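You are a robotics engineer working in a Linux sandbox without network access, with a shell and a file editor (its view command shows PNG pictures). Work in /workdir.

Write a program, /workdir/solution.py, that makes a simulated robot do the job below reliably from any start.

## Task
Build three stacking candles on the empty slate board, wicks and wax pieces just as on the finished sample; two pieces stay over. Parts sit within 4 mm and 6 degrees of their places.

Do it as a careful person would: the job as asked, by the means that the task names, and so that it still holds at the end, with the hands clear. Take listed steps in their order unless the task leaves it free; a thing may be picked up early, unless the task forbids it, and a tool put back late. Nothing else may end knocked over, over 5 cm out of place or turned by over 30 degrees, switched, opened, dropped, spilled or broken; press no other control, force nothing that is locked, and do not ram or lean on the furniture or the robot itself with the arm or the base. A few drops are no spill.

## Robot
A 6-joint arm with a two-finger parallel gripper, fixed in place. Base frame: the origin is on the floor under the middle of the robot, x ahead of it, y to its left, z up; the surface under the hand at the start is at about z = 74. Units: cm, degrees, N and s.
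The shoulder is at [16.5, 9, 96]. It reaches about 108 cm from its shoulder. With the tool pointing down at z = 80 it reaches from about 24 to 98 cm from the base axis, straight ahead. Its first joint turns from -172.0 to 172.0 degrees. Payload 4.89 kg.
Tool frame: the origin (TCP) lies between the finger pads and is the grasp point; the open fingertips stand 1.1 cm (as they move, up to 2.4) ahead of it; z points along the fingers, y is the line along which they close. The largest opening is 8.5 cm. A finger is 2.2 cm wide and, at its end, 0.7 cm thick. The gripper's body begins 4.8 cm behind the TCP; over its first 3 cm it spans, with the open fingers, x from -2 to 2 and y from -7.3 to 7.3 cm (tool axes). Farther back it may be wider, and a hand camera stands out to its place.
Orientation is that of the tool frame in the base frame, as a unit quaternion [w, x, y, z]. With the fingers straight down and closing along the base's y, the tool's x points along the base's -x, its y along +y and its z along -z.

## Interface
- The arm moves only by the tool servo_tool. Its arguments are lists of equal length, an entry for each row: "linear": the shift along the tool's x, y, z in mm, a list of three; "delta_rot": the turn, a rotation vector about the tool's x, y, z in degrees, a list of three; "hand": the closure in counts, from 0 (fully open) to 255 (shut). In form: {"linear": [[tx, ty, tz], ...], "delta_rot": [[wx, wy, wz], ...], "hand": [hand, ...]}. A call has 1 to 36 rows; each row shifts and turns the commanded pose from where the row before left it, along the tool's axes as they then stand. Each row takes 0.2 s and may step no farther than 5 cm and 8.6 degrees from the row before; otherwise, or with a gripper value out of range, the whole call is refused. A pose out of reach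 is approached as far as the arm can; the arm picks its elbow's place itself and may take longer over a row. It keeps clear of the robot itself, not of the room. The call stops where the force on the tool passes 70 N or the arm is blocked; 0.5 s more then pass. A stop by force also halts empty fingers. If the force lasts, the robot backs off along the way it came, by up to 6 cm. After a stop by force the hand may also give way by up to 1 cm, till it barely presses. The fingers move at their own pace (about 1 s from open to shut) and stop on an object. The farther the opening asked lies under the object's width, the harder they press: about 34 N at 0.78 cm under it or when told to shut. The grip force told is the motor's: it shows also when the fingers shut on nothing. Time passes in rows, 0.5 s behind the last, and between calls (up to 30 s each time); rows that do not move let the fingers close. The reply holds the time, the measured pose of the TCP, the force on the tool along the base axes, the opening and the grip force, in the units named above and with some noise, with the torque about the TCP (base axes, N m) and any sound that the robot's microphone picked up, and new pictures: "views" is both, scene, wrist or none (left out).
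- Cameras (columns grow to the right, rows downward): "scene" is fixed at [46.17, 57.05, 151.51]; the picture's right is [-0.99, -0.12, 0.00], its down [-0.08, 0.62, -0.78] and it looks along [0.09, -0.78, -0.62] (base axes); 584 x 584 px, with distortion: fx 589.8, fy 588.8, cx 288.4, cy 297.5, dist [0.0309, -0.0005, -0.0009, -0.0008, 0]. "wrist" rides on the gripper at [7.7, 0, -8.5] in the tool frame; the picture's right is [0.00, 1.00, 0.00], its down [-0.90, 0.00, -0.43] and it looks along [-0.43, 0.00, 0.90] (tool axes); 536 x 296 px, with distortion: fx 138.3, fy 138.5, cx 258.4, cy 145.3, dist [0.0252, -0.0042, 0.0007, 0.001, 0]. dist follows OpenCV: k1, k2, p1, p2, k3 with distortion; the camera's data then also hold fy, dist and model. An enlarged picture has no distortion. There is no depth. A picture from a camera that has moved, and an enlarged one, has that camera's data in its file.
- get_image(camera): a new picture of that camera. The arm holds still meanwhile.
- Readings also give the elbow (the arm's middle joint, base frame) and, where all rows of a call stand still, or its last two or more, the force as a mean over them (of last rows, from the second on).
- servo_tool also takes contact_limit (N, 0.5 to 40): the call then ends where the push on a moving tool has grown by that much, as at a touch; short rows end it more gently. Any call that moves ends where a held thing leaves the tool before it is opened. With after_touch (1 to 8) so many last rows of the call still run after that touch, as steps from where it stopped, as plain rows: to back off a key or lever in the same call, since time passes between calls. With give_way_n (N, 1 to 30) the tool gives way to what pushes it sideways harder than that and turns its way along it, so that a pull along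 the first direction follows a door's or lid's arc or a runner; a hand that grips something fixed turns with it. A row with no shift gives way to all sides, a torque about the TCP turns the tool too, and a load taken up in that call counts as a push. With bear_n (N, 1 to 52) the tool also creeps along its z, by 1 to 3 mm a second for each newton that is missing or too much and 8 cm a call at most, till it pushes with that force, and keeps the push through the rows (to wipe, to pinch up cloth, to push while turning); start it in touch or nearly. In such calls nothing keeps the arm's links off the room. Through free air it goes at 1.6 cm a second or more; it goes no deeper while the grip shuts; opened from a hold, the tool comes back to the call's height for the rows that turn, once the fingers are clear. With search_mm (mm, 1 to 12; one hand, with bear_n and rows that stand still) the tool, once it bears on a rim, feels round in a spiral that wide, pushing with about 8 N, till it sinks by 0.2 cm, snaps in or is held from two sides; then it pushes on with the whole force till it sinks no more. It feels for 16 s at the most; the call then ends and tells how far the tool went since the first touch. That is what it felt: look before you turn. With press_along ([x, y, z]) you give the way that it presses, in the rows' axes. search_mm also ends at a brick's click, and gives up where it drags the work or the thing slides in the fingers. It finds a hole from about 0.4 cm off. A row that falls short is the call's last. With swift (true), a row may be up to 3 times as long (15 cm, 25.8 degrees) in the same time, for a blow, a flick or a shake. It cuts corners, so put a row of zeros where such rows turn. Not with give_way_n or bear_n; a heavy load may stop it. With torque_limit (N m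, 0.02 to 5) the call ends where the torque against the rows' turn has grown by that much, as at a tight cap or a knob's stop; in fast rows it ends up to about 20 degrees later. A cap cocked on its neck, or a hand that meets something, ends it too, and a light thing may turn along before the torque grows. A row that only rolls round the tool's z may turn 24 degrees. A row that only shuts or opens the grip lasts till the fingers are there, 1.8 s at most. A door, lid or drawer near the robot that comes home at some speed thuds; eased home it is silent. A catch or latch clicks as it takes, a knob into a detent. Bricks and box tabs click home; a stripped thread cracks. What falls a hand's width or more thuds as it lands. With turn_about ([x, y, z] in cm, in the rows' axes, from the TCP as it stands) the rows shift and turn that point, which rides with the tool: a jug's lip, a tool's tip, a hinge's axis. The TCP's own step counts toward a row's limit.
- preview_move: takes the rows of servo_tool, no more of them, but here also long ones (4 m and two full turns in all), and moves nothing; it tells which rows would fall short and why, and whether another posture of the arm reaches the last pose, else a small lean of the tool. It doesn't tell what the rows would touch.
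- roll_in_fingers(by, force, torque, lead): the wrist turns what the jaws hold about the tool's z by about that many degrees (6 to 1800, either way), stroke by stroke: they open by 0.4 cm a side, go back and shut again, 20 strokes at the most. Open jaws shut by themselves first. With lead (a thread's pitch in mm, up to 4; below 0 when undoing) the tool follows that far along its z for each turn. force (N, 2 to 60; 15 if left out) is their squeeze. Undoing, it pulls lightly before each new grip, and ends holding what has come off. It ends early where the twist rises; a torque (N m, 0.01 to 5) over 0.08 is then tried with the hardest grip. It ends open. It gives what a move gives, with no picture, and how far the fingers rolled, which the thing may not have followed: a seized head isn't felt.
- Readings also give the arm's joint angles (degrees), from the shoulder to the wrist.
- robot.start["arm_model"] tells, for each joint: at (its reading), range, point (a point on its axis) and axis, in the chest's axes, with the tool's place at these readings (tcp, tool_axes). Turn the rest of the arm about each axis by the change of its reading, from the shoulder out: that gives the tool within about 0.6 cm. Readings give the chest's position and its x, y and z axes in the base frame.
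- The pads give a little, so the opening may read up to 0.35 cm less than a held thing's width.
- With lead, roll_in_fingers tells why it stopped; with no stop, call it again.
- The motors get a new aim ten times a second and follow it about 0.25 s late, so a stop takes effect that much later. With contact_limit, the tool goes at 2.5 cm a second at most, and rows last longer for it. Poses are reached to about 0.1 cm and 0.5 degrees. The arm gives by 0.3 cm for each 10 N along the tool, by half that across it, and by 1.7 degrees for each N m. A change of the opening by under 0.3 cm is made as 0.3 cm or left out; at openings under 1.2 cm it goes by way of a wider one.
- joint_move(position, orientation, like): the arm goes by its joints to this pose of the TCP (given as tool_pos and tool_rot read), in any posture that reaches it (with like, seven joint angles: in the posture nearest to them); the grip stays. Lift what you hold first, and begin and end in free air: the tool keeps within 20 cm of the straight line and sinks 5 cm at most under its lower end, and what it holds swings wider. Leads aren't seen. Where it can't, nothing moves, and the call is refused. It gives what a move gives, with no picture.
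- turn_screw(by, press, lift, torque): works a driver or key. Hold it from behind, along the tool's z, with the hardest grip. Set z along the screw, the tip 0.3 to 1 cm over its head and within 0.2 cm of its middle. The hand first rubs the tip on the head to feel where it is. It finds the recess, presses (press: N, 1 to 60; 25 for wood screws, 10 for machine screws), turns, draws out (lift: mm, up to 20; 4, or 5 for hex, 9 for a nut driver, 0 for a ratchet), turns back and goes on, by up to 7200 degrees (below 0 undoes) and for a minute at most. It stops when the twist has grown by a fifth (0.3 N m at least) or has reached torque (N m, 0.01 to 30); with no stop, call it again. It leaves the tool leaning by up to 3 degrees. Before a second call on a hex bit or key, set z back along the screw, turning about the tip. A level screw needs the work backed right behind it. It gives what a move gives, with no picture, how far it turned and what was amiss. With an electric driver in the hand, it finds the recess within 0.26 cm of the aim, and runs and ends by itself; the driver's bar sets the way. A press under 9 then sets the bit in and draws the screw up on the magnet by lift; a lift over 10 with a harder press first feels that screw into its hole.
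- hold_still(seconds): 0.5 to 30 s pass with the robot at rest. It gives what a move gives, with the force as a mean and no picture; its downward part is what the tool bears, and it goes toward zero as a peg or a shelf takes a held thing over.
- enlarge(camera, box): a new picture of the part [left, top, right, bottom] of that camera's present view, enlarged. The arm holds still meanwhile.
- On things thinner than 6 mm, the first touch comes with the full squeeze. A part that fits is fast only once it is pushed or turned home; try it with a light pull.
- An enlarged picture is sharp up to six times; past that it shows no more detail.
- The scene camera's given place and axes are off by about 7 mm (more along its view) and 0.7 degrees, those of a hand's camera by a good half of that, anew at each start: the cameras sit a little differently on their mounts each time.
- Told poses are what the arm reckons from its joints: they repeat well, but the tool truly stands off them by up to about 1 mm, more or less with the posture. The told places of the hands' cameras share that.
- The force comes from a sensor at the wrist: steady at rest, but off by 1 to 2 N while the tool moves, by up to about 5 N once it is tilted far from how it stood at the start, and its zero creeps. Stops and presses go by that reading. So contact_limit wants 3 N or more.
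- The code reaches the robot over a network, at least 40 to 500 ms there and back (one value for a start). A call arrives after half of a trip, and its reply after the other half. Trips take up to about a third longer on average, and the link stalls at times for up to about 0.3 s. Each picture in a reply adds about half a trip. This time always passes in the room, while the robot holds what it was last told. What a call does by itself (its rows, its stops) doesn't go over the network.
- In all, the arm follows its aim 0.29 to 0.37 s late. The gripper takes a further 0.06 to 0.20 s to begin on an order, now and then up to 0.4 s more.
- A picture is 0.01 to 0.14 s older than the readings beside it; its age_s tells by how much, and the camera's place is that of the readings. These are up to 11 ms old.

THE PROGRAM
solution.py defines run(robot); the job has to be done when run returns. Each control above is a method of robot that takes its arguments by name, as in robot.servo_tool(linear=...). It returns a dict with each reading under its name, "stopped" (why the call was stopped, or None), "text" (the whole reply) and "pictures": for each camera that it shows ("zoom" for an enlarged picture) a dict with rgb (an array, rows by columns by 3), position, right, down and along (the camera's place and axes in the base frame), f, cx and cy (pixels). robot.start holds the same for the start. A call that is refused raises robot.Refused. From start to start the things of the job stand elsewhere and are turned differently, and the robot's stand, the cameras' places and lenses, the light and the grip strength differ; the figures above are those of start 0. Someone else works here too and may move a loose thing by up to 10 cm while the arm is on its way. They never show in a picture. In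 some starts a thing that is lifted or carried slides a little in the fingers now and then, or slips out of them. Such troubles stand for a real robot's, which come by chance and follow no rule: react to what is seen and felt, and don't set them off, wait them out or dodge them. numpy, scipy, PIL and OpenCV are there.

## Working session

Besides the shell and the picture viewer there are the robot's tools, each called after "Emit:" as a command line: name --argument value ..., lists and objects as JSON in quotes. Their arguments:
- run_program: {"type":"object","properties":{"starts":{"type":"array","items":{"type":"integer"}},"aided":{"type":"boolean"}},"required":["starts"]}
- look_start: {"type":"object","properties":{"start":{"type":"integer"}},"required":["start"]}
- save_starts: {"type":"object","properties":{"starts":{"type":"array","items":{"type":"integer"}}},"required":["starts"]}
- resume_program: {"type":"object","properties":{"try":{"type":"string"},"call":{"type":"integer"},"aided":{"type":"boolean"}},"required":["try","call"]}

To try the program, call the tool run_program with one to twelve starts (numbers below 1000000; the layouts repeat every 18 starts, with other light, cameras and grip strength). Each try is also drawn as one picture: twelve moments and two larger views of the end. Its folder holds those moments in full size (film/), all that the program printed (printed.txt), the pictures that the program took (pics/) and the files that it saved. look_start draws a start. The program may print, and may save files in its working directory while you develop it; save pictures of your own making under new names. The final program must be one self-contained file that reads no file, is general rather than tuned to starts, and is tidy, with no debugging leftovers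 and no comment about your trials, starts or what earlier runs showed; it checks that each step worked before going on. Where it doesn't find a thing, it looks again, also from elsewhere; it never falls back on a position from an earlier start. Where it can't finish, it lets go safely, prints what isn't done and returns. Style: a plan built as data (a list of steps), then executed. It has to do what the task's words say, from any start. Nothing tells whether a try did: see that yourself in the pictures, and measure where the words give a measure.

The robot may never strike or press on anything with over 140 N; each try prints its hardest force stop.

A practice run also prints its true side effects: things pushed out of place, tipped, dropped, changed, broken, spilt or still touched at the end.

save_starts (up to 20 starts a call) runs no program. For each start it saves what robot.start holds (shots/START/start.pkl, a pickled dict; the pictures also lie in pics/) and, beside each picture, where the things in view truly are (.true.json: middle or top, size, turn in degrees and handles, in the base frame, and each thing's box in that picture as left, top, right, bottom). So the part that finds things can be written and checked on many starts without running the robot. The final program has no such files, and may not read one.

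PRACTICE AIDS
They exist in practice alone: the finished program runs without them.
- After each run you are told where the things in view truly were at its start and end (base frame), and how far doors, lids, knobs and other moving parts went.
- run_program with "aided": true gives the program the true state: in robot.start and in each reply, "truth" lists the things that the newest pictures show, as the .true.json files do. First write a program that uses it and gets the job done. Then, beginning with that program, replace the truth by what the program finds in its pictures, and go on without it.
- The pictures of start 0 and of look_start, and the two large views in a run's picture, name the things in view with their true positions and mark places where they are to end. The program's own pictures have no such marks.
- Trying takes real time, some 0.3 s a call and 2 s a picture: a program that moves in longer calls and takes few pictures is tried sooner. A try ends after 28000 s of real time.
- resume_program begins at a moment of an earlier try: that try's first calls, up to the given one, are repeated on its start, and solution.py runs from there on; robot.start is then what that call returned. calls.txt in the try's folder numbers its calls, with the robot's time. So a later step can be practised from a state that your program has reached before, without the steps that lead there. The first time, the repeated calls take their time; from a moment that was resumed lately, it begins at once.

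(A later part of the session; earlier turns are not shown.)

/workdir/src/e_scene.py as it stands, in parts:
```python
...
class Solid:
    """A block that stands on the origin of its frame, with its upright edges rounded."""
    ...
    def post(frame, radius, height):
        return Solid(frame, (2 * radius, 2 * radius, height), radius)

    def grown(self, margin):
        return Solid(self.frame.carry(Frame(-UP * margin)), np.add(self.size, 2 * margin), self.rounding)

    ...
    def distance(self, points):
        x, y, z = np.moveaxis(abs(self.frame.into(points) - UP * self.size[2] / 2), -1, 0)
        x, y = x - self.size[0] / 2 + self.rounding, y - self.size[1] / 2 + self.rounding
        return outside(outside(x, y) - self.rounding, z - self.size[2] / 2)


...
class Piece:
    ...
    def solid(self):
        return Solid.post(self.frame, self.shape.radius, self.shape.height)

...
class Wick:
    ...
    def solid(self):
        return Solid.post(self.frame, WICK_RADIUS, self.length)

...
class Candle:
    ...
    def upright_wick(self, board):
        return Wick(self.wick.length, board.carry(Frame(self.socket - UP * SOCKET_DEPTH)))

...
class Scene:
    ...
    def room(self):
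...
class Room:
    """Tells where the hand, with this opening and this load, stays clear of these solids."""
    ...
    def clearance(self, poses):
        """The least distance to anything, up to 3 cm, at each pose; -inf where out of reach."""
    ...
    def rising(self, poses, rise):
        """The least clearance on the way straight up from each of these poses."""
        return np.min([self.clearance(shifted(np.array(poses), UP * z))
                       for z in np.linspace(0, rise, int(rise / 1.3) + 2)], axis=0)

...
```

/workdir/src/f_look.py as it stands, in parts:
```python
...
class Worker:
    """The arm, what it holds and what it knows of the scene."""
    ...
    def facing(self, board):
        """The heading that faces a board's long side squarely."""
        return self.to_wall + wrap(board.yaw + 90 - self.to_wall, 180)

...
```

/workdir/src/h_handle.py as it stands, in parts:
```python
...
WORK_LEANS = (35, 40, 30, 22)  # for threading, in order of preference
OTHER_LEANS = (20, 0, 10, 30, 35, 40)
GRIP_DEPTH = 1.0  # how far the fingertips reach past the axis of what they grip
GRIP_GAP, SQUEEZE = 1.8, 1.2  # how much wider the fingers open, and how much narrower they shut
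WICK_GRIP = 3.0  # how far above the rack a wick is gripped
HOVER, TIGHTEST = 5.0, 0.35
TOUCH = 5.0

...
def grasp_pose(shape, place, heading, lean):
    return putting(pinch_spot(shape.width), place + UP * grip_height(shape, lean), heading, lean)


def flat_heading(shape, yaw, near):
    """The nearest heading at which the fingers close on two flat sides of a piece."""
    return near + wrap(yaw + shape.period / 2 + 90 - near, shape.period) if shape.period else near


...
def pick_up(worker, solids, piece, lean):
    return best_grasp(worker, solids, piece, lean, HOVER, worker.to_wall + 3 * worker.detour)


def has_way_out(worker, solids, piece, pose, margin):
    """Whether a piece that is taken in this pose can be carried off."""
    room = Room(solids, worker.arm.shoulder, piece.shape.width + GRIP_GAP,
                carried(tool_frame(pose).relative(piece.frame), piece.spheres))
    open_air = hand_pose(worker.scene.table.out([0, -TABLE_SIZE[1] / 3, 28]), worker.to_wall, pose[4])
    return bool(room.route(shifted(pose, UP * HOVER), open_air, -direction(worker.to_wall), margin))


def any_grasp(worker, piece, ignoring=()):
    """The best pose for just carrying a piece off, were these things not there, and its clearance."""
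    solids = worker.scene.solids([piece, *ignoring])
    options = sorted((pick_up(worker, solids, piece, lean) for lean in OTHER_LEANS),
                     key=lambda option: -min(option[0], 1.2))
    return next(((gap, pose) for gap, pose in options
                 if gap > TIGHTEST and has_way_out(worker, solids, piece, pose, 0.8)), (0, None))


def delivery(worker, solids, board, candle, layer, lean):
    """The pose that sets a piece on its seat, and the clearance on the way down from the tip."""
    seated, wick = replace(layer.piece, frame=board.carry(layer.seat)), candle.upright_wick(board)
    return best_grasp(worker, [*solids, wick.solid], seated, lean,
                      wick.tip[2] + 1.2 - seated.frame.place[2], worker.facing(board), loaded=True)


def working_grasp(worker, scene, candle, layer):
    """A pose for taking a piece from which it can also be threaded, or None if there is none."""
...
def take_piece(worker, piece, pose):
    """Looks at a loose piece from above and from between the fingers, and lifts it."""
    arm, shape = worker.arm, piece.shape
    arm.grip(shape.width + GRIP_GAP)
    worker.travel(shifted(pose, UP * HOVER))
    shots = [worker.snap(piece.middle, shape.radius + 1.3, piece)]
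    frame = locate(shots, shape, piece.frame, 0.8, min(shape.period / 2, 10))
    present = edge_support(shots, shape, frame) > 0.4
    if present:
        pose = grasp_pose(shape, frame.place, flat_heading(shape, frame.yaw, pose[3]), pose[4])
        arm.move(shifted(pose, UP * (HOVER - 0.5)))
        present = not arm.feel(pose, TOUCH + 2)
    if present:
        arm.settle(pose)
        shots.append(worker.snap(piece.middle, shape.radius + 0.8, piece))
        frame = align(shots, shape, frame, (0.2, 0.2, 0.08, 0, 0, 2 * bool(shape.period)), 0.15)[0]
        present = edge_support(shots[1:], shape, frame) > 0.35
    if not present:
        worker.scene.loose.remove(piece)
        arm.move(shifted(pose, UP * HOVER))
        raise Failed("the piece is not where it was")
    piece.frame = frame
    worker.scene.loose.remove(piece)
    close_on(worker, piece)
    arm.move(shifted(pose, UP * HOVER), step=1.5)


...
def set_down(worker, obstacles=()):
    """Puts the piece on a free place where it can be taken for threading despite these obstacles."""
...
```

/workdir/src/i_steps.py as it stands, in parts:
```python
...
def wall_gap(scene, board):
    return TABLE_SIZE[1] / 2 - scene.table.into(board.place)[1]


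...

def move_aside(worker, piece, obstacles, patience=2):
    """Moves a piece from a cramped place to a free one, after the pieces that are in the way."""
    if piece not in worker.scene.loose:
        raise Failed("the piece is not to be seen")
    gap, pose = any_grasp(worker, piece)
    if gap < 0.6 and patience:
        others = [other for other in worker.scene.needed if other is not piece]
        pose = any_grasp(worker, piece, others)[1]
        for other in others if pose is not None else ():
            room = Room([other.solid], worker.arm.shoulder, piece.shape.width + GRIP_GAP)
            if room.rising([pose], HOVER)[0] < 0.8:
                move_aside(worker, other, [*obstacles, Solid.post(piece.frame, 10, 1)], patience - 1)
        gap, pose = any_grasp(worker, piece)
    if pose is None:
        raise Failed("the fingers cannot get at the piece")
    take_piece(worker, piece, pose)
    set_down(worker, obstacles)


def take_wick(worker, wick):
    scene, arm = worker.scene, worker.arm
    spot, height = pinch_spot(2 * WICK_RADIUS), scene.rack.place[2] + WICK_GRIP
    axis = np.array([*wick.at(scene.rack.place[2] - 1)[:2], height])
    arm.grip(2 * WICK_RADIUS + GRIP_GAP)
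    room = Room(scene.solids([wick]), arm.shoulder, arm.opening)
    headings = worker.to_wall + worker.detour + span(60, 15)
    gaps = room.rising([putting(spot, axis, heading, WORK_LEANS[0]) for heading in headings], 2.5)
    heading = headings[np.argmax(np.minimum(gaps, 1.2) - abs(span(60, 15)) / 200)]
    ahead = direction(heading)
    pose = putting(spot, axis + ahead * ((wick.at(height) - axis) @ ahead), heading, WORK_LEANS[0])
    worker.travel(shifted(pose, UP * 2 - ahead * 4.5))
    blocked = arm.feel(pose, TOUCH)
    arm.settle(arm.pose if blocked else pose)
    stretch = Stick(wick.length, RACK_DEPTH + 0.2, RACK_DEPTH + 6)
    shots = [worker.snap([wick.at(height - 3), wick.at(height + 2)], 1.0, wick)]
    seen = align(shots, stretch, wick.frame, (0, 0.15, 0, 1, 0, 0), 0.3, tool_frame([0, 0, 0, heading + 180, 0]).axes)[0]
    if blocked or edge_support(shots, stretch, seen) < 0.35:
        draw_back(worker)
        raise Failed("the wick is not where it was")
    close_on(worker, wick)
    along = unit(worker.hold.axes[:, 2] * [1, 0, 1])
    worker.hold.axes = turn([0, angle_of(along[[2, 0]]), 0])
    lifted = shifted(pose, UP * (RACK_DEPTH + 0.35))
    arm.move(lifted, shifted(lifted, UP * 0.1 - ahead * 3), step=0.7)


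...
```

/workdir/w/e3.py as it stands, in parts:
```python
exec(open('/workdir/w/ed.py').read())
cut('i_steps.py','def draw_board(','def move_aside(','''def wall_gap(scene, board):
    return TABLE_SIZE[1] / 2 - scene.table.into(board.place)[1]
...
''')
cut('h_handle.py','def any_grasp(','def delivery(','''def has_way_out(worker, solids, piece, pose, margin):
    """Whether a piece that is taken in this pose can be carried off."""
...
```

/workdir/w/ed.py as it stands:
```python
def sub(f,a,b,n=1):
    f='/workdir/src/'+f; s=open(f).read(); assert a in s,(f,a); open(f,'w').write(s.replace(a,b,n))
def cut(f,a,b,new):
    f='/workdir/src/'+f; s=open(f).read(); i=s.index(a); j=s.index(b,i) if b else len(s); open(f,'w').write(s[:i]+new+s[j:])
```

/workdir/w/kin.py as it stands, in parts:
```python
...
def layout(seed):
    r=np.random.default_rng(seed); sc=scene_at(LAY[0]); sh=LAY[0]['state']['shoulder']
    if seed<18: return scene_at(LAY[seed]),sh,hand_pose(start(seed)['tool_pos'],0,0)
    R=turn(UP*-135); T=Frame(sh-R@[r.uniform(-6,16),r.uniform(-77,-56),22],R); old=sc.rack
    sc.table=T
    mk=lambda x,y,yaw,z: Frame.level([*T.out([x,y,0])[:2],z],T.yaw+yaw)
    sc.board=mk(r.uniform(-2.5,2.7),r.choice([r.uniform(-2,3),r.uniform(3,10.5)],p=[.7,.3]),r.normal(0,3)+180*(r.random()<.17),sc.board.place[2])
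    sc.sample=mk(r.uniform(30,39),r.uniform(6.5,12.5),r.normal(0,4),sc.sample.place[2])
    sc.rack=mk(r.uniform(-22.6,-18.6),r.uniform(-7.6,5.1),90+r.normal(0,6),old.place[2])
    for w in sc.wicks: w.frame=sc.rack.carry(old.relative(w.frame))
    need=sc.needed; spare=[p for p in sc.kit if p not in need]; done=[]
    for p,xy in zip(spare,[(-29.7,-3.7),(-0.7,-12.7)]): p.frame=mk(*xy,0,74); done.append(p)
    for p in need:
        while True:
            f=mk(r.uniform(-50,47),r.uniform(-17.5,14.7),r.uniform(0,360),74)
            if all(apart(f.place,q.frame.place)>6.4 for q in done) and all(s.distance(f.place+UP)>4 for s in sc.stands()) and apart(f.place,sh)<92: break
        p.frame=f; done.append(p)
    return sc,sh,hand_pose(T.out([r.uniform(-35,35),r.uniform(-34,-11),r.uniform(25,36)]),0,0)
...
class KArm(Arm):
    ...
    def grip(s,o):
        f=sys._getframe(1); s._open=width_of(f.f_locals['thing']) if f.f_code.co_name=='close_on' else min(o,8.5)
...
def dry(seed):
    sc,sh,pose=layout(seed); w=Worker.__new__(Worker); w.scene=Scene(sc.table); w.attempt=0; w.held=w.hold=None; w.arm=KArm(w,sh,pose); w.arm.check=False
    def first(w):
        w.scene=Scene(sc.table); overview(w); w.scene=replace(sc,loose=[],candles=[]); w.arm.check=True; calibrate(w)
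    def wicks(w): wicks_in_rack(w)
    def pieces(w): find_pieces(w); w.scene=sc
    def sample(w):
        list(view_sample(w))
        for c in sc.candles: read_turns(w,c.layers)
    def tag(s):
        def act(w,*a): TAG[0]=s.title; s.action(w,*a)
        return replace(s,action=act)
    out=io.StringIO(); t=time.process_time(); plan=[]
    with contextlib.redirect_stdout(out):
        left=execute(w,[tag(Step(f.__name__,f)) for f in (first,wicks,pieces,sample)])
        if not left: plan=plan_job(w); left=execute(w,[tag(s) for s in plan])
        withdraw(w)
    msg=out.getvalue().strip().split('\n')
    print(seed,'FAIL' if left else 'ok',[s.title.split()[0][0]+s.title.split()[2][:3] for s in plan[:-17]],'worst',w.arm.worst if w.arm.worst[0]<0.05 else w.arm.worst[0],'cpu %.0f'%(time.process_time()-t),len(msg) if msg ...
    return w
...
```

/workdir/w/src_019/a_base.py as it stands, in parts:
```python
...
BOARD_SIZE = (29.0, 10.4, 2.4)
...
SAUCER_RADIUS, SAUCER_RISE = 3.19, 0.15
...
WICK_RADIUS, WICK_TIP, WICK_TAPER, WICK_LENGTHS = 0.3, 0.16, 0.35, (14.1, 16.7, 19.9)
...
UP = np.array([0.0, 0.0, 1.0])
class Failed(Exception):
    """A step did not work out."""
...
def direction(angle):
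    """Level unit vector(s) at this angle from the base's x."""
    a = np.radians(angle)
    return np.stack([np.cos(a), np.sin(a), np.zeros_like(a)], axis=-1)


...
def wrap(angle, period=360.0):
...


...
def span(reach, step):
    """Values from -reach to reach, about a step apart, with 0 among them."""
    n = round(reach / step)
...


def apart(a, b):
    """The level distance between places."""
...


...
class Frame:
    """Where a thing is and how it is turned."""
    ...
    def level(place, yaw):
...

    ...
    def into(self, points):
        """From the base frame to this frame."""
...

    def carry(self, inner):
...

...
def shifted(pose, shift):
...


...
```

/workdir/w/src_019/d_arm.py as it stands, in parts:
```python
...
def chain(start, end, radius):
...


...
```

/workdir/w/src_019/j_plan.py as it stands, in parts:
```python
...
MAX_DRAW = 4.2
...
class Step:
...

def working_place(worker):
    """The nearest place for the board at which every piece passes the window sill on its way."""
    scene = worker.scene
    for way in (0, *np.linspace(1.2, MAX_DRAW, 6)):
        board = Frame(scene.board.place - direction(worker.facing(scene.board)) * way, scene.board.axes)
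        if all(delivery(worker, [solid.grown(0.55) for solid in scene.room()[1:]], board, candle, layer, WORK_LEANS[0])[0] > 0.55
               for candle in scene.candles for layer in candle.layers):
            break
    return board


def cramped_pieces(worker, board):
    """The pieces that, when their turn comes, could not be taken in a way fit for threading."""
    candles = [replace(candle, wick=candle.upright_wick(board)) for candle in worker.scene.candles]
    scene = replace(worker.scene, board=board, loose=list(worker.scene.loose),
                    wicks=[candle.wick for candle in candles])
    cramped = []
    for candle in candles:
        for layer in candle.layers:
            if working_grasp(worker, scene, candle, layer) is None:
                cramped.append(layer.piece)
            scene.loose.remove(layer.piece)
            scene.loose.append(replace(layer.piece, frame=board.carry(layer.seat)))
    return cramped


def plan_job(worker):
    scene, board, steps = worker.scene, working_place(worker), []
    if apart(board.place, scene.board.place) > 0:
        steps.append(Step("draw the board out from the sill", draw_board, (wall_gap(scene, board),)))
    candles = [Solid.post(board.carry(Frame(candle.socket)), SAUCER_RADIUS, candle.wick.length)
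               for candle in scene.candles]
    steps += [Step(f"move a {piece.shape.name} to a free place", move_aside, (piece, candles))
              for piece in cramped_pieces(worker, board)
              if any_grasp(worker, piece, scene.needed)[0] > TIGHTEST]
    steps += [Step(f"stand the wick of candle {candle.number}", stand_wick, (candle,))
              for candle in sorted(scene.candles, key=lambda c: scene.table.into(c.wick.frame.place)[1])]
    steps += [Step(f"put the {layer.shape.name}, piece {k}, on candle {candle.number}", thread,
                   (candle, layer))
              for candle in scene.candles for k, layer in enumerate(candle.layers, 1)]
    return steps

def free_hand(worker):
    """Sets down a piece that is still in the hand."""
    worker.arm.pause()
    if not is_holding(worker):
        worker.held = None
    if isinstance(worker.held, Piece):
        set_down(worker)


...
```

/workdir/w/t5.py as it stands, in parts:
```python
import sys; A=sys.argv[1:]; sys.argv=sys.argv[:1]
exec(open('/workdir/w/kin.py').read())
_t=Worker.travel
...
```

View /workdir/w/a.png

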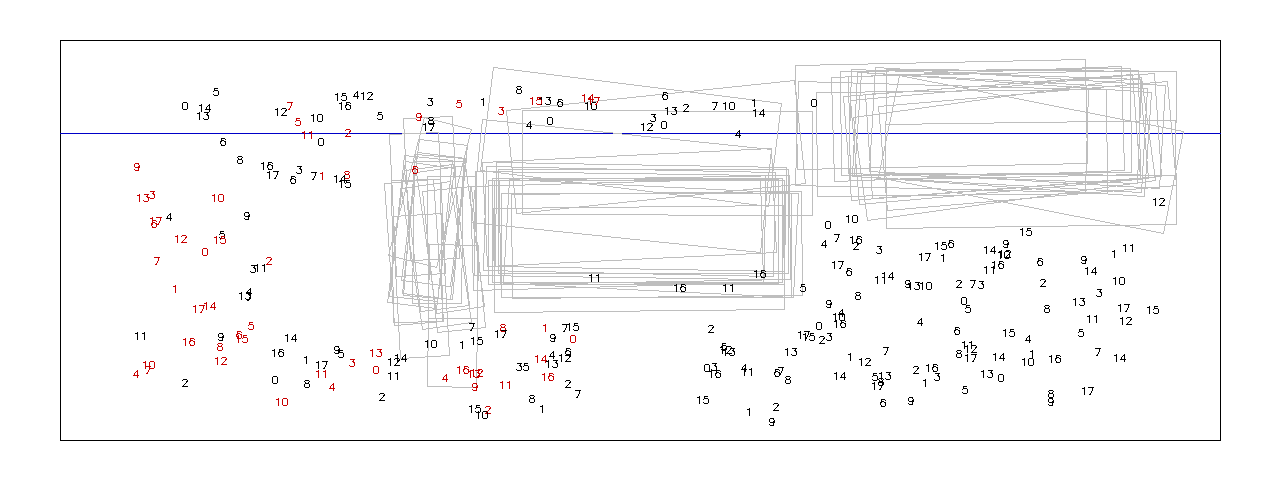

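```bash
cd /workdir; cat > w/t8.py <<'E'
import sys; A=sys.argv[1:]; sys.argv=sys.argv[:1]
exec(open('/workdir/w/kin.py').read())
for seed,idx in eval(A[0]):
    sc,sh,pose=layout(seed); w=Worker.__new__(Worker); w.scene=sc; w.attempt=0; w.held=w.hold=None; w.arm=KArm(w,sh,pose)
    p=sc.kit[idx]; print(seed,p.shape.name,sc.table.into(p.frame.place),'yaw',wrap(p.frame.yaw-sc.table.yaw,90))
    for name,ign in (('all',[]),('no needed',sc.needed),('no wicks',sc.wicks),('none',sc.needed+sc.wicks)):
        solids=sc.solids([p,*ign]); print(' ',name)
        for h in flat_heading(p.shape,p.frame.yaw,w.to_wall)+span(180,max(p.shape.period,30))[:-1]:
            row=[]
            for lean in (-30,-20,-10,0,10,20,30,40,50):
                pose=grasp_pose(p.shape,p.frame.place,h,lean); room=Room([s for s in solids if s.top>74.3],sh,p.shape.width+GRIP_GAP)
                g=room.rising([pose],HOVER)[0]; row.append('%5.1f%s'%(g,'*' if g>.3 and has_way_out(w,solids,p,pose,.8) else ' '))
            print('   %5.0f'%(h-w.to_wall),*row)
E
python w/t8.py "[(100,14),(107,15),(107,10)]"
```

```text
100 cube [-17.96  11.43   0.01] yaw -31.394876268190842
  all
    -166  -inf   -inf   -inf   -inf   -inf   -inf   -inf   -inf   -inf 
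     -76  -5.9   -4.4   -3.4   -5.2   -5.4   -4.5   -3.5   -2.7   -3.3 
      14  -inf   -inf   -6.6   -5.2   -2.2    0.6   -0.7   -1.1   -1.3 
     104  -3.5   -4.5   -5.4   -5.2   -3.4   -4.4   -5.9   -5.9   -6.3 
  no needed
    -166  -inf   -inf   -inf   -inf   -inf   -inf   -inf   -inf   -inf 
     -76  -5.9   -4.4   -3.4   -5.2   -5.4   -4.5   -3.5   -2.7   -3.3 
      14  -inf   -inf   -6.6   -5.2   -2.2    0.6   -0.7   -1.1   -1.3 
     104  -3.5   -4.5   -5.4   -5.2   -3.4   -4.4   -5.9   -5.9   -6.3 
  no wicks
    -166  -inf   -inf   -inf   -inf   -inf   -inf   -inf   -inf   -inf 
     -76  -5.9   -4.4   -3.4   -5.2   -5.4   -4.5   -3.5   -2.7   -1.9 
      14  -inf   -inf   -6.6   -5.2   -2.2    1.0*   0.6*   0.1   -1.3 
     104  -3.5   -4.5   -5.4   -5.2   -3.4   -4.4   -5.9   -5.9   -6.3 
  none
    -166  -inf   -inf   -inf   -inf   -inf   -inf   -inf   -inf   -inf 
     -76  -5.9   -4.4   -3.4   -5.2   -5.4   -4.5   -3.5   -2.7   -1.9 
      14  -inf   -inf   -6.6   -5.2   -2.2    1.0*   0.6*   0.1   -1.3 
     104  -3.5   -4.5   -5.4   -5.2   -3.4   -4.4   -5.9   -5.9   -6.3 
107 cube [-26.56   5.75   0.01] yaw -40.76388261450228
  all
    -176  -inf   -inf   -inf   -inf   -inf   -inf   -inf   -inf   -inf 
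     -86  -1.8   -1.5   -1.2   -0.8   -0.5   -0.2    0.1   -0.5   -inf 
       4  -inf   -5.3   -5.2   -0.8    0.4*  -1.0   -1.9   -2.7   -2.5 
      94   0.1   -0.2   -0.5   -0.8   -1.2   -1.5   -1.8   -2.1   -2.2 
  no needed
    -176  -inf   -inf   -inf   -inf   -inf   -inf   -inf   -inf   -inf 
     -86  -1.8   -1.5   -1.2   -0.8   -0.5   -0.2    0.1    0.2   -inf 
       4  -inf   -5.3   -5.2   -0.8    0.4*  -1.0   -1.9   -2.7   -2.5 
      94   0.1   -0.2   -0.5   -0.8   -1.2   -1.5   -1.8   -2.1   -2.2 
  no wicks
    -176  -inf   -inf   -inf   -inf   -inf   -inf   -inf   -inf   -inf 
     -86  -1.8   -1.5   -1.2   -0.8   -0.5   -0.2    0.1   -0.5   -inf 
       4  -inf   -5.3   -5.2   -0.8    0.5*   0.3*   0.1   -0.1   -0.4 
      94   0.1   -0.2   -0.5   -0.8   -1.2   -1.5   -1.8   -2.1   -2.2 
  none
    -176  -inf   -inf   -inf   -inf   -inf   -inf   -inf   -inf   -inf 
     -86  -1.8   -1.5   -1.2   -0.8   -0.5   -0.2    0.1    0.4*  -inf 
       4  -inf   -5.3   -5.2   -0.8    3.0*   3.0*   2.3*   0.5*  -0.4 
      94   0.1   -0.2   -0.5   -0.8   -1.2   -1.5   -1.8   -2.1   -2.2 
107 hexagon [-19.5    4.09   0.01] yaw -23.004686621699207
  all
    -203  -inf   -inf   -inf   -inf   -inf   -inf   -inf   -inf   -inf 
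    -143  -0.8   -0.6    0.1    0.3   -2.7   -6.1   -5.7   -inf   -inf 
     -83  -0.7   -0.2   -0.2   -0.2   -0.6   -1.3   -1.4   -2.7   -4.3 
     -23  -6.7   -7.0   -3.2   -0.5   -1.0   -3.7   -3.5   -1.9   -2.1 
      37  -5.7   -6.1   -2.7    0.3    0.1   -0.6   -0.8   -0.5   -0.7 
      97  -1.4   -1.3   -0.6   -0.2   -0.2   -0.2   -0.7   -1.2   -1.5 
  no needed
    -203  -inf   -inf   -inf   -inf   -inf   -inf   -inf   -inf   -inf 
    -143  -0.8   -0.6    0.1    0.3   -2.7   -6.1   -5.7   -inf   -inf 
     -83  -0.7   -0.2   -0.2   -0.2   -0.6   -1.3   -1.4   -2.7   -4.3 
     -23  -6.7   -7.0   -3.2   -0.5   -1.0   -3.7   -3.5   -1.9   -2.1 
      37  -5.7   -6.1   -2.7    0.3    0.1   -0.6   -0.8   -0.5   -0.7 
      97  -1.4   -1.3   -0.6   -0.2   -0.2   -0.2   -0.7   -1.2   -1.5 
  no wicks
    -203  -inf   -inf   -inf   -inf   -inf   -inf   -inf   -inf   -inf 
    -143  -0.2   -0.1    0.1    0.3   -2.7   -6.1   -5.7   -inf   -inf 
     -83  -0.7   -0.2   -0.2   -0.2   -0.3   -0.4   -0.5   -0.5   -0.7 
     -23  -6.7   -7.0   -3.2    0.3    0.2    0.2    0.2    0.2   -1.1 
      37  -5.7   -6.1   -2.7    0.3    0.1   -0.1   -0.2   -0.5   -0.7 
      97  -0.5   -0.4   -0.3   -0.2   -0.2   -0.2   -0.7   -1.2   -1.5 
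  none
    -203  -inf   -inf   -inf   -inf   -inf   -inf   -inf   -inf   -inf 
    -143  -0.2   -0.1    0.1    0.3   -2.7   -6.1   -5.7   -inf   -inf 
     -83  -0.7   -0.2   -0.2   -0.2   -0.3   -0.4   -0.5   -0.5   -0.7 
     -23  -6.7   -7.0   -3.2    0.7*   0.8*   1.0*   1.0*   0.2   -1.1 
      37  -5.7   -6.1   -2.7    0.3    0.1   -0.1   -0.2   -0.5   -0.7 
      97  -0.5   -0.4   -0.3   -0.2   -0.2   -0.2   -0.7   -1.2   -1.5 
```

```bash
cd /workdir; pkill -f w/kin.py; cat > w/e4.py <<'E'
exec(open('/workdir/w/ed.py').read())
sub('h_handle.py','OTHER_LEANS = (20, 0, 10, 30, 35, 40)','OTHER_LEANS = (20, 0, 10, 30, 35, 40, 25, 15, 5, -10)')
sub('h_handle.py','HOVER, TIGHTEST = 5.0, 0.35','HOVER, TIGHTEST = 5.0, 0.25')
sub('h_handle.py','''def any_grasp(worker, piece, ignoring=()):
    """The best pose for just carrying a piece off, were these things not there, and its clearance."""
    solids = worker.scene.solids([piece, *ignoring])
''','''def any_grasp(worker, solids, piece):
    """The best pose for just carrying a piece off, if there is one, and its clearance."""
''')
cut('i_steps.py','def move_aside(','def take_wick(','''def move_aside(worker, piece, obstacles, patience=2):
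    """Moves a piece to a free place, after the pieces in its way, if the fingers can get at it."""
    scene = worker.scene
    if piece not in scene.loose:
        raise Failed("the piece is not to be seen")
    gap, pose = any_grasp(worker, scene.solids([piece]), piece)
    if gap < 0.6 and patience:
        pose = any_grasp(worker, scene.solids(scene.needed), piece)[1]
        for other in scene.needed if pose is not None else ():
            room = Room([other.solid], worker.arm.shoulder, piece.shape.width + GRIP_GAP)
            if other is not piece and room.rising([pose], HOVER)[0] < 0.8:
                move_aside(worker, other, [*obstacles, Solid.post(piece.frame, 10, 1)], patience - 1)
        gap, pose = any_grasp(worker, scene.solids([piece]), piece)
    if pose is not None:
        take_piece(worker, piece, pose)
        set_down(worker, obstacles)


''')
cut('j_plan.py','def working_place(','def free_hand(','''def working_place(worker):
    """The nearest place for the board at which every piece passes the window sill on its way."""
    scene, ahead = worker.scene, direction(worker.facing(worker.scene.board))
    walls = [solid.grown(0.55) for solid in scene.room()[1:]]
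    for way in (0, *np.linspace(1.2, MAX_DRAW, 6)):
        board = Frame(scene.board.place - ahead * way, scene.board.axes)
        if all(delivery(worker, walls, board, candle, layer, WORK_LEANS[0])[0] > 0.55
               for candle in scene.candles for layer in candle.layers):
            break
    return board


def foreseen(scene, board, stood):
    """The scene once the board is in that place and the wicks of these candles stand on it."""
    candles = [replace(c, wick=c.upright_wick(board)) if c in stood else c for c in scene.candles]
    return replace(scene, board=board, candles=candles, loose=list(scene.loose),
                   wicks=[candle.wick for candle in candles])


def cramped_pieces(worker, board):
    """The pieces that, when their turn comes, could not be taken in a way fit for threading."""
    scene, cramped = foreseen(worker.scene, board, worker.scene.candles), []
    for candle in scene.candles:
        for layer in candle.layers:
            if working_grasp(worker, scene, candle, layer) is None:
                cramped.append(layer.piece)
            scene.loose.remove(layer.piece)
            scene.loose.append(replace(layer.piece, frame=board.carry(layer.seat)))
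    return cramped


def plan_job(worker):
    """First the wicks, then the pieces. A cramped piece is moved while the wicks hinder least."""
    scene, board = worker.scene, working_place(worker)
    order = sorted(scene.candles, key=lambda candle: scene.table.into(candle.wick.frame.place)[1])
    stages = [foreseen(scene, board, order[:k]).solids(scene.needed) for k in range(len(order) + 1)]
    outlines = [Solid.post(board.carry(Frame(candle.socket)), SAUCER_RADIUS, candle.wick.length)
                for candle in order]
    groups = [[Step("draw the board out from the sill", draw_board, (wall_gap(scene, board),))],
              *[[Step(f"stand the wick of candle {c.number}", stand_wick, (c,))] for c in order]]
    for piece in cramped_pieces(worker, board):
        stage = np.argmax([min(any_grasp(worker, solids, piece)[0], 0.8) for solids in stages])
        groups[stage].append(Step(f"move a {piece.shape.name} aside", move_aside, (piece, outlines)))
    groups += [[Step(f"put the {layer.shape.name}, piece {k}, on candle {candle.number}", thread,
                     (candle, layer)) for k, layer in enumerate(candle.layers, 1)]
               for candle in scene.candles]
    return list(itertools.chain(*groups))


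''')
E
python w/e4.py
python - <<'E'
s=open('/workdir/w/kin.py').read()
s=s.replace("[s.title.split()[0][0]+s.title.split()[2][:3] for s in plan[:-17]]","' '.join(s.title.split()[2][:3] for s in plan[1:-14]),'drawn %.1f'%apart(w.scene.board.place,layout(seed)[0].board.place)")
s=s.replace("f=mk(r.uniform(-50,47),","f=mk(r.uniform(-50,-5 if p.shape.name=='cube' and seed>=140 else 47),")
open('/workdir/w/kin.py','w').write(s)
E
export OMP_NUM_THREADS=1 OPENBLAS_NUM_THREADS=1; (timeout 570 python w/kin.py "[100,107,*range(140,160)]" > w/k1.txt 2>&1 & timeout 570 python w/kin.py "range(160,182)" > w/k2.txt 2>&1; wait); cat w/k1.txt w/k2.txt | cut -c1-230
```

```text
100 FAIL cub dru bal wic wic wic drawn 0.0 worst 0.15 cpu 31 6 Trouble with 'put the cube, piece 1, on candle 2': there is no room for the hand.
107 ok bal bal wic wic wic cub drawn 0.0 worst 0.11 cpu 31  
140 ok dru bal wic wic wic drawn 0.0 worst 0.15 cpu 23  
141 ok dru bal wic wic wic drawn 0.0 worst 0.18 cpu 26  
142 ok wic wic wic drawn 2.4 worst 0.18 cpu 13  
143 ok wic wic wic drawn 1.8 worst 0.18 cpu 12  
144 ok bal dru wic wic wic drawn 0.0 worst 0.15 cpu 24  
145 ok dru hex wic wic wic drawn 0.0 worst 0.15 cpu 19  
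146 ok bal wic wic wic drawn 0.0 worst 0.18 cpu 18  
147 ok dis wic wic wic drawn 0.0 worst 0.18 cpu 19  
148 ok wic wic wic drawn 0.0 worst 0.18 cpu 10  
149 ok con wic wic wic drawn 0.0 worst 0.18 cpu 17  
150 ok wic wic wic drawn 1.8 worst 0.18 cpu 12  
151 ok wic wic wic cub drawn 0.0 worst 0.18 cpu 15  
152 ok wic wic wic drawn 0.0 worst 0.18 cpu 10  
153 ok wic wic wic drawn 0.0 worst 0.18 cpu 11  
154 ok bal wic wic cub wic drawn 0.0 worst 0.15 cpu 17  
155 ok wic wic cub wic drawn 0.0 worst 0.18 cpu 14  
156 FAIL cub wic wic wic drawn 0.0 worst 0.18 cpu 12 6 Trouble with 'put the cube, piece 4, on candle 2': there is no room for the hand.
157 ok con cub wic wic wic drawn 0.0 worst 0.18 cpu 13  
158 ok wic wic wic drawn 2.4 worst 0.18 cpu 12  
159 ok dis wic wic wic drawn 0.0 worst 0.18 cpu 15  
160 ok dru bal wic wic wic drawn 0.0 worst 0.18 cpu 24  
161 ok con dis wic wic wic drawn 0.0 worst 0.18 cpu 26  
162 ok wic wic wic drawn 0.0 worst 0.18 cpu 13  
163 ok hex wic wic wic cub drawn 0.0 worst 0.18 cpu 23  
164 ok wic wic wic cub drawn 0.0 worst 0.18 cpu 15  
165 ok wic wic wic drawn 0.0 worst 0.18 cpu 14  
166 ok cub bal dis wic wic wic drawn 0.0 worst 0.17 cpu 28  
167 ok wic wic wic cub drawn 0.0 worst 0.18 cpu 15  
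168 ok cub dru wic wic cub wic drawn 0.0 worst 0.18 cpu 22  
169 ok bal dru wic wic wic drawn 0.0 worst 0.15 cpu 19  
170 ok wic wic wic drawn 0.0 worst 0.18 cpu 12  
171 ok cub dru wic wic wic drawn 0.0 worst 0.18 cpu 17  
172 FAIL bal hex con wic wic wic drawn 0.0 worst 0.18 cpu 24 6 Trouble with 'put the hexagon, piece 4, on candle 3': there is no room for the hand.
173 ok wic wic wic drawn 0.0 worst 0.18 cpu 10  
174 ok dru bal wic wic wic drawn 0.0 worst 0.15 cpu 20  
175 ok wic wic wic drawn 0.0 worst 0.18 cpu 12  
176 ok cub dru wic wic wic drawn 0.0 worst 0.15 cpu 19  
177 ok dru wic wic wic drawn 0.0 worst 0.15 cpu 15  
178 ok dis con wic wic wic drawn 0.0 worst 0.18 cpu 17  
179 ok wic wic wic drawn 0.0 worst 0.18 cpu 10  
180 ok cub cub bal bal wic wic wic drawn 0.0 worst 0.18 cpu 23  
181 ok dru wic wic wic drawn 0.0 worst 0.18 cpu 13  
```

```bash
cd /workdir; cat > w/t8.py <<'E'
import sys; A=sys.argv[1:]; sys.argv=sys.argv[:1]
exec(open('/workdir/w/kin.py').read())
for seed,idx in eval(A[0]):
    sc,sh,pose=layout(seed); w=Worker.__new__(Worker); w.scene=sc; w.attempt=0; w.held=w.hold=None; w.arm=KArm(w,sh,pose)
    p=sc.candles[idx[0]-1].layers[idx[1]-1].piece; T=sc.table
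    print(seed,p.shape.name,T.into(p.frame.place),'yaw',wrap(p.frame.yaw-T.yaw,p.shape.period),'board',T.into(sc.board.place),'rack',T.into(sc.rack.place),wrap(sc.rack.yaw-T.yaw),'sh',T.into(sh))
    order = sorted(sc.candles, key=lambda candle: T.into(candle.wick.frame.place)[1])
    for k in (0,2,3):
        solids=foreseen(sc,sc.board,order[:k]).solids(sc.needed); print('  stage',k)
        for h in flat_heading(p.shape,p.frame.yaw,w.to_wall)+span(180,max(p.shape.period,30))[1:-1]:
            row=[]
            for lean in (-20,-10,0,10,15,20,25,30,40,50,60):
                pose=grasp_pose(p.shape,p.frame.place,h,lean); room=Room([s for s in solids if s.top>74.3],sh,p.shape.width+GRIP_GAP)
                g=room.rising([pose],HOVER)[0]; row.append('%5.1f%s'%(g,'*' if g>.2 and has_way_out(w,solids,p,pose,.8) else ' '))
            print('   %5.0f'%(h-w.to_wall),*row)
E
python w/t8.py "[(100,(2,1)),(156,(2,4)),(172,(3,4))]"
```

```text
100 cube [-17.96  11.43   0.01] yaw -31.394876268190842 board [-1.   -1.79  2.35] rack [-21.46   0.39   3.01] 100.52540809466251 sh [ 12.37 -64.47  22.  ]
  stage 0
     -76  -4.4   -3.4   -5.2   -5.4   -5.0   -4.5   -4.0   -3.5   -2.7   -3.3   -5.0 
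      14  -inf   -6.6   -5.2   -2.2   -0.3    0.6   -0.1   -0.7   -1.1   -1.3   -1.8 
     104  -4.5   -5.4   -5.2   -3.4   -3.9   -4.4   -4.9   -5.9   -5.9   -6.3   -3.8 
  stage 2
     -76  -4.4   -3.4   -5.2   -5.4   -5.0   -4.5   -4.0   -3.5   -2.7   -3.3   -5.0 
      14  -inf   -6.6   -5.2   -2.2   -0.3    0.6   -0.1   -0.7   -1.1   -1.3   -1.8 
     104  -4.5   -5.4   -5.2   -3.4   -3.9   -4.4   -4.9   -5.9   -5.9   -6.3   -3.8 
  stage 3
     -76  -4.4   -3.4   -5.2   -5.4   -5.0   -4.5   -4.0   -3.5   -2.7   -1.9   -1.1 
      14  -inf   -6.6   -5.2   -2.2   -2.8   -3.8   -2.8   -1.2    0.1   -1.3   -1.8 
     104  -4.5   -5.4   -5.2   -3.4   -3.9   -4.4   -4.9   -5.9   -5.9   -6.3   -3.8 
156 cube [-8.63 14.61  0.01] yaw 16.376384185448202 board [-1.99  4.92  2.35] rack [-20.91  -6.     3.01] 81.6141010712962 sh [ -2.95 -76.91  22.  ]
  stage 0
    -119  -5.5   -3.4   -inf   -inf   -inf   -inf   -inf   -inf   -inf   -inf   -inf 
     -29  -inf   -inf   -inf   -5.6   -3.9   -2.5   -1.2    0.1   -1.4   -3.1   -4.4 
      61  -inf   -inf   -inf   -3.4   -6.1   -5.5   -4.5   -3.6   -1.9   -1.3   -1.9 
  stage 2
    -119  -5.5   -3.4   -inf   -inf   -inf   -inf   -inf   -inf   -inf   -inf   -inf 
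     -29  -inf   -inf   -inf   -5.6   -3.9   -2.5   -1.2   -0.8   -1.7   -2.7   -2.7 
      61  -inf   -inf   -inf   -3.4   -6.1   -5.5   -4.5   -3.6   -1.9   -4.9   -3.8 
  stage 3
    -119  -5.5   -3.4   -inf   -inf   -inf   -inf   -inf   -inf   -inf   -inf   -inf 
     -29  -inf   -inf   -inf   -5.6   -3.9   -2.5   -1.2   -0.8   -1.7   -2.0   -2.7 
      61  -inf   -inf   -inf   -3.4   -6.1   -5.5   -4.5   -3.6   -1.9   -4.9   -3.8 
172 hexagon [-23.85  14.3    0.01] yaw 28.008445949593877 board [ 0.56 -0.47  2.35] rack [-21.03   1.53   3.01] 95.40100119299353 sh [ -2.25 -57.62  22.  ]
  stage 0
    -122  -4.8   -6.0   -5.2   -7.5   -3.7   -4.8   -5.9   -6.9   -8.8   -inf   -inf 
     -62  -4.3   -7.3   -5.2   -3.1   -6.3   -5.3   -4.4   -3.5   -1.8   -1.6   -1.1 
      -2  -8.9   -4.6   -5.2   -5.0   -3.0   -2.2   -2.5   -2.3   -2.1   -1.5   -1.1 
      58  -4.8   -7.5   -5.2   -6.0   -5.9   -4.8   -3.7   -2.7   -1.1   -1.0   -0.9 
     118  -5.3   -3.1   -5.2   -7.3   -3.3   -4.3   -5.2   -6.2   -7.9   -9.3  -10.5 
  stage 2
    -122  -4.8   -6.0   -5.2   -7.5   -3.7   -4.8   -5.9   -6.9   -8.8   -inf   -inf 
     -62  -4.3   -7.3   -5.2   -3.1   -6.3   -5.3   -4.4   -3.5   -1.8   -0.2    0.1 
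      -2  -8.9   -4.6   -5.2   -5.0   -3.0   -2.2   -2.5   -2.3   -2.1   -1.1   -0.9 
      58  -4.8   -7.5   -5.2   -6.0   -5.9   -4.8   -3.7   -2.7   -1.6   -4.6   -3.0 
     118  -5.3   -3.1   -5.2   -7.3   -3.3   -4.3   -5.2   -6.2   -7.9   -9.3  -10.5 
  stage 3
    -122  -4.8   -6.0   -5.2   -7.5   -3.7   -4.8   -5.9   -6.9   -8.8   -inf   -inf 
     -62  -4.3   -7.3   -5.2   -3.1   -6.3   -5.3   -4.4   -3.5   -1.8   -0.2    0.1 
      -2  -8.9   -4.6   -5.2   -5.0   -3.0   -1.5   -0.0   -0.2    0.2   -0.5   -0.5 
      58  -4.8   -7.5   -5.2   -6.0   -5.9   -4.8   -3.7   -3.9   -1.6   -4.6   -3.0 
     118  -5.3   -3.1   -5.2   -7.3   -3.3   -4.3   -5.2   -6.2   -7.9   -9.3  -10.5 
```

```bash
cd /workdir; cat > w/t9.py <<'E'
import sys; A=sys.argv[1:]; sys.argv=sys.argv[:1]
exec(open('/workdir/w/kin.py').read())
for seed,idx in eval(A[0]):
    sc,sh,pose=layout(seed); w=Worker.__new__(Worker); w.scene=sc; w.attempt=0; w.held=w.hold=None; w.arm=KArm(w,sh,pose)
    p=sc.candles[idx[0]-1].layers[idx[1]-1].piece; T=sc.table
    order = sorted(sc.candles, key=lambda candle: T.into(candle.wick.frame.place)[1])
    print(seed)
    for rise,up,dh in ((5,0,0),(3.5,0,0),(0,0,0),(4.2,.8,0),(2.7,.8,0),(5,0,12)):
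      best=[]
      for k in range(4):
        solids=foreseen(sc,sc.board,order[:k]).solids(sc.needed); o=[]
        room=Room([s for s in solids if s.top>74.3],sh,p.shape.width+GRIP_GAP)
        for lean in range(0,61,5):
            hs=(flat_heading(p.shape,p.frame.yaw,w.to_wall)+span(180,max(p.shape.period,30))[1:-1,None]+span(dh,6)).ravel()
            g=room.rising([shifted(grasp_pose(p.shape,p.frame.place,h,lean),UP*up) for h in hs],rise); o.append((round(float(g.max()),1),lean,int(hs[g.argmax()]-w.to_wall)))
        best.append(max(o))
      print('  rise',rise,'up',up,'dh',dh,best)
E
python w/t9.py "[(100,(2,1)),(156,(2,4)),(172,(3,4))]"
```

```text
100
  rise 5 up 0 dh 0 [(0.6, 20, 13), (0.6, 20, 13), (0.6, 20, 13), (0.2, 35, 13)]
  rise 3.5 up 0 dh 0 [(0.6, 20, 13), (0.6, 20, 13), (0.6, 20, 13), (0.2, 35, 13)]
  rise 0 up 0 dh 0 [(0.6, 20, 13), (0.6, 20, 13), (0.6, 20, 13), (0.2, 35, 13)]
  rise 4.2 up 0.8 dh 0 [(0.6, 20, 13), (0.6, 20, 13), (0.6, 20, 13), (0.6, 40, 13)]
  rise 2.7 up 0.8 dh 0 [(0.6, 20, 13), (0.6, 20, 13), (0.6, 20, 13), (0.6, 40, 13)]
  rise 5 up 0 dh 12 [(1.0, 20, 7), (1.0, 20, 7), (1.0, 20, 7), (0.4, 40, -64)]
156
  rise 5 up 0 dh 0 [(0.1, 30, -28), (0.1, 30, -28), (-0.8, 30, -28), (-0.8, 30, -28)]
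  rise 3.5 up 0 dh 0 [(0.1, 30, -28), (0.1, 30, -28), (-0.4, 25, -28), (-0.4, 25, -28)]
  rise 0 up 0 dh 0 [(0.1, 30, -28), (0.1, 30, -28), (-0.3, 25, -28), (-0.3, 25, -28)]
  rise 4.2 up 0.8 dh 0 [(0.2, 30, -28), (0.2, 30, -28), (-0.3, 30, -28), (-0.3, 30, -28)]
  rise 2.7 up 0.8 dh 0 [(0.3, 30, -28), (0.3, 30, -28), (-0.3, 30, -28), (-0.3, 30, -28)]
  rise 5 up 0 dh 12 [(1.3, 35, -16), (1.3, 35, -16), (-0.3, 35, 49), (0.3, 35, -40)]
172
  rise 5 up 0 dh 0 [(-0.9, 60, 58), (0.1, 60, -61), (0.2, 55, -61), (0.2, 55, -61)]
  rise 3.5 up 0 dh 0 [(-0.9, 60, 58), (0.1, 60, -61), (0.2, 55, -61), (0.3, 25, -1)]
  rise 0 up 0 dh 0 [(-0.7, 60, 58), (0.1, 60, -61), (0.3, 50, -61), (0.5, 45, -61)]
  rise 4.2 up 0.8 dh 0 [(-0.9, 60, 58), (0.3, 60, -61), (0.8, 55, -61), (0.9, 40, -1)]
  rise 2.7 up 0.8 dh 0 [(-0.9, 60, 58), (0.3, 60, -61), (0.8, 55, -61), (0.9, 40, -1)]
  rise 5 up 0 dh 12 [(-0.0, 60, -67), (0.5, 60, -67), (0.5, 60, -67), (0.9, 40, -13)]
```

```bash
cd /workdir; cat > w/e5.py <<'E'
exec(open('/workdir/w/ed.py').read())
cut('h_handle.py','def any_grasp(','def delivery(','''def any_grasp(worker, solids, piece):
    """The best pose for just carrying a piece off, if there is one, and its clearance.

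    A piece with flat sides may also be taken a little askew: the closing fingers square it.
    """
    options = []
    for skew, lean in itertools.product(span(MAX_SKEW * piece.shape.prism, MAX_SKEW), OTHER_LEANS):
        turned = replace(piece, frame=Frame.level(piece.frame.place, piece.frame.yaw + skew))
        gap, pose = pick_up(worker, solids, turned, lean)
        options.append((min(gap, 1.2) - 0.4 * bool(skew), gap, pose))
    return next(((gap, pose) for _, gap, pose in sorted(options, key=lambda option: -option[0])
                 if gap > TIGHTEST and has_way_out(worker, solids, piece, pose, 0.8)), (0, None))


''')
sub('h_handle.py','TOUCH = 5.0','MAX_SKEW = 12.0\nTOUCH = 5.0')
sub('h_handle.py','''    arm, shape = worker.arm, piece.shape
    arm.grip(shape.width + GRIP_GAP)
''','''    arm, shape = worker.arm, piece.shape
    skew = pose[3] - flat_heading(shape, piece.frame.yaw, pose[3])
    arm.grip(shape.width + GRIP_GAP)
''')
sub('h_handle.py','''        pose = grasp_pose(shape, frame.place, flat_heading(shape, frame.yaw, pose[3]), pose[4])
''','''        heading = flat_heading(shape, frame.yaw, pose[3] - skew) + skew
        pose = grasp_pose(shape, frame.place, heading, pose[4])
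''')
sub('h_handle.py','''    piece.frame = frame
    worker.scene.loose.remove(piece)
''','''    piece.frame = Frame.level(frame.place, frame.yaw + skew)
    worker.scene.loose.remove(piece)
''')
sub('h_handle.py','OTHER_LEANS = (20, 0, 10, 30, 35, 40, 25, 15, 5, -10)','OTHER_LEANS = (20, 0, 10, 30, 35, 40, 25, 15, 5, 45)')
E
python w/e5.py; export OMP_NUM_THREADS=1 OPENBLAS_NUM_THREADS=1; (timeout 570 python w/kin.py "[100,107,156,172,*range(182,198)]" > w/k1.txt 2>&1 & timeout 570 python w/kin.py "range(198,220)" > w/k2.txt 2>&1; wait); cat w/k1.txt w/k2.txt | cut -c1-230 | grep -v -E "worst 0.1[0-9] cpu [0-9]*  $"; cat w/k1.txt w/k2.txt | wc -l
```

```text
107 ok bal bal wic cub wic wic drawn 0.0 worst 0.05 cpu 29  
183 FAIL wic wic wic drawn 2.4 worst 0.18 cpu 17 6 Trouble with 'put the drum, piece 3, on candle 2': there is no room for the hand.
42
```

```bash
cd /workdir; cat > w/t10.py <<'E'
import sys; A=sys.argv[1:]; sys.argv=sys.argv[:1]
exec(open('/workdir/w/kin.py').read())
seed,idx=eval(A[0]); w=dry(seed); sc=w.scene; T=sc.table; c=sc.candles[idx[0]-1]; l=c.layers[idx[1]-1]; p=l.piece
print(T.into(p.frame.place),T.into(sc.board.place),T.into(layout(seed)[0].candles[idx[0]-1].layers[idx[1]-1].piece.frame.place))
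for lean in WORK_LEANS:
    print(lean,pick_up(w,sc.solids([p]),p,lean)[0],delivery(w,sc.solids([p,c.wick]),sc.board,c,l,lean))
E
python w/t10.py "183,(2,3)"
```

```text
183 FAIL wic wic wic drawn 2.4 worst 0.18 cpu 16 6 Trouble with 'put the drum, piece 3, on candle 2': there is no room for the hand.
[-9.94  0.64  0.01] [0.84 6.41 2.35] [-9.94  0.64  0.01]
35 0.14116891226257133 (np.float64(0.6999999999999983), array([ 61.25, -34.97,  86.23, -65.84,  35.  ]))
40 0.15813709928084985 (np.float64(0.6999999999999925), array([ 60.9 , -35.14,  86.19, -35.84,  40.  ]))
30 0.13027777495693782 (np.float64(0.6999999999999983), array([ 61.28, -35.05,  86.25, -65.84,  30.  ]))
22 0.12568156597148283 (np.float64(0.5102858397669232), array([ 61.35, -35.19,  86.25, -65.84,  22.  ]))
```

```bash
cd /workdir; cat > w/e6.py <<'E'
exec(open('/workdir/w/ed.py').read())
cut('j_plan.py','def plan_job(','def free_hand(','''def plan_job(worker):
    """First the wicks, then the pieces. A cramped piece is moved while the wicks hinder least."""
    scene, board = worker.scene, working_place(worker)
    order = sorted(scene.candles, key=lambda candle: scene.table.into(candle.wick.frame.place)[1])
    stages = [foreseen(scene, board, order[:k]).solids(scene.needed) for k in range(len(order) + 1)]
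    finished = Solid(board.carry(Frame(-UP * BOARD_SIZE[2])), (*BOARD_SIZE[:2], max(WICK_LENGTHS)))
    in_the_way = [piece for piece in scene.needed if finished.distance(piece.middle) < 3.5]

    def clearing(piece):
        return Step(f"move a {piece.shape.name} aside", move_aside, (piece, [finished]))

    groups = [[*map(clearing, in_the_way),
               Step("draw the board out from the sill", draw_board, (wall_gap(scene, board),))],
              *[[Step(f"stand the wick of candle {c.number}", stand_wick, (c,))] for c in order]]
    for piece in cramped_pieces(worker, board):
        if piece not in in_the_way:
            gaps = [min(any_grasp(worker, solids, piece)[0], 0.8) for solids in stages]
            groups[np.argmax(gaps)].append(clearing(piece))
    groups += [[Step(f"put the {layer.shape.name}, piece {k}, on candle {candle.number}", thread,
                     (candle, layer)) for k, layer in enumerate(candle.layers, 1)]
               for candle in scene.candles]
    return list(itertools.chain(*groups))


''')
E
python w/e6.py; sed -i 's/plan\[1:-14\]/plan[:-14]/' w/kin.py; export OMP_NUM_THREADS=1 OPENBLAS_NUM_THREADS=1; (timeout 570 python w/kin.py "[183,*range(0,18),*range(220,225)]" > w/k1.txt 2>&1 & timeout 570 python w/kin.py "range(225,252)" > w/k2.txt 2>&1; wait); head -19 w/k1.txt | cut -c1-200;  cat w/k1.txt w/k2.txt | cut -c1-230 | grep -v -E "worst 0.1[0-9] cpu [0-9]*  $"; cat w/k1.txt w/k2.txt | wc -l; w/build.sh w/rec.py
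```

```text
183 ok dru dru boa wic wic wic drawn 2.4 worst 0.15 cpu 13  
0 ok boa dru bal wic wic wic drawn 0.0 worst 0.15 cpu 18  
1 ok boa bal wic wic wic drawn 0.0 worst 0.18 cpu 14  
2 ok boa dru wic wic wic drawn 0.0 worst 0.18 cpu 14  
3 ok boa cub dru wic wic wic drawn 0.0 worst 0.18 cpu 22  
4 ok boa dru con wic wic wic drawn 0.0 worst 0.15 cpu 21  
5 ok boa wic wic wic drawn 1.8 worst 0.18 cpu 11  
6 ok boa dru bal wic wic wic drawn 0.0 worst 0.18 cpu 18  
7 ok boa dis cub wic wic wic drawn 0.0 worst 0.18 cpu 20  
8 ok boa bal wic wic wic drawn 0.0 worst 0.18 cpu 14  
9 ok boa wic wic wic drawn 0.0 worst 0.18 cpu 10  
10 ok boa dru wic wic wic drawn 0.0 worst 0.18 cpu 16  
11 ok boa wic wic wic drawn 3.0 worst 0.18 cpu 10  
12 ok boa dru wic wic wic drawn 0.0 worst 0.15 cpu 14  
13 ok boa bal wic wic wic drawn 0.0 worst 0.18 cpu 16  
14 ok boa cub wic wic wic drawn 0.0 worst 0.18 cpu 15  
15 ok boa cub wic wic wic drawn 0.0 worst 0.18 cpu 14  
16 ok boa wic wic wic drawn 4.2 worst 0.18 cpu 10  
17 ok boa cub wic wic wic drawn 0.0 worst 0.18 cpu 14  
223 FAIL boa cub hex wic wic wic drawn 0.0 worst 0.15 cpu 22 6 Trouble with 'put the cube, piece 1, on candle 2': there is no room for the hand.
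231 ok boa hex wic wic con wic drawn 0.0 worst (-0.35, 'stand the wick of candle 3', ['stand_wick', 'insert_wick', 'check_foot', 'feel']) cpu 25  
Traceback (most recent call last):
  File "/workdir/w/kin.py", line 73, in <module>
    for seed in eval(sys.argv[1]): dry(seed)
                                   ~~~^^^^^^
  File "/workdir/w/kin.py", line 70, in dry
    print(seed,'FAIL' if left else 'ok',' '.join(s.title.split()[2][:3] for s in plan[:-14]),'drawn %.1f'%apart(w.scene.board.place,layout(seed)[0].board.place),'worst',w.arm.worst if w.arm.worst[0]<0.05 else w.arm.worst[0],'cpu %
                                                                                                                ^^^^^^^^^^^^^^^^^^^
AttributeError: 'NoneType' object has no attribute 'place'
45
2058 solution.py
```

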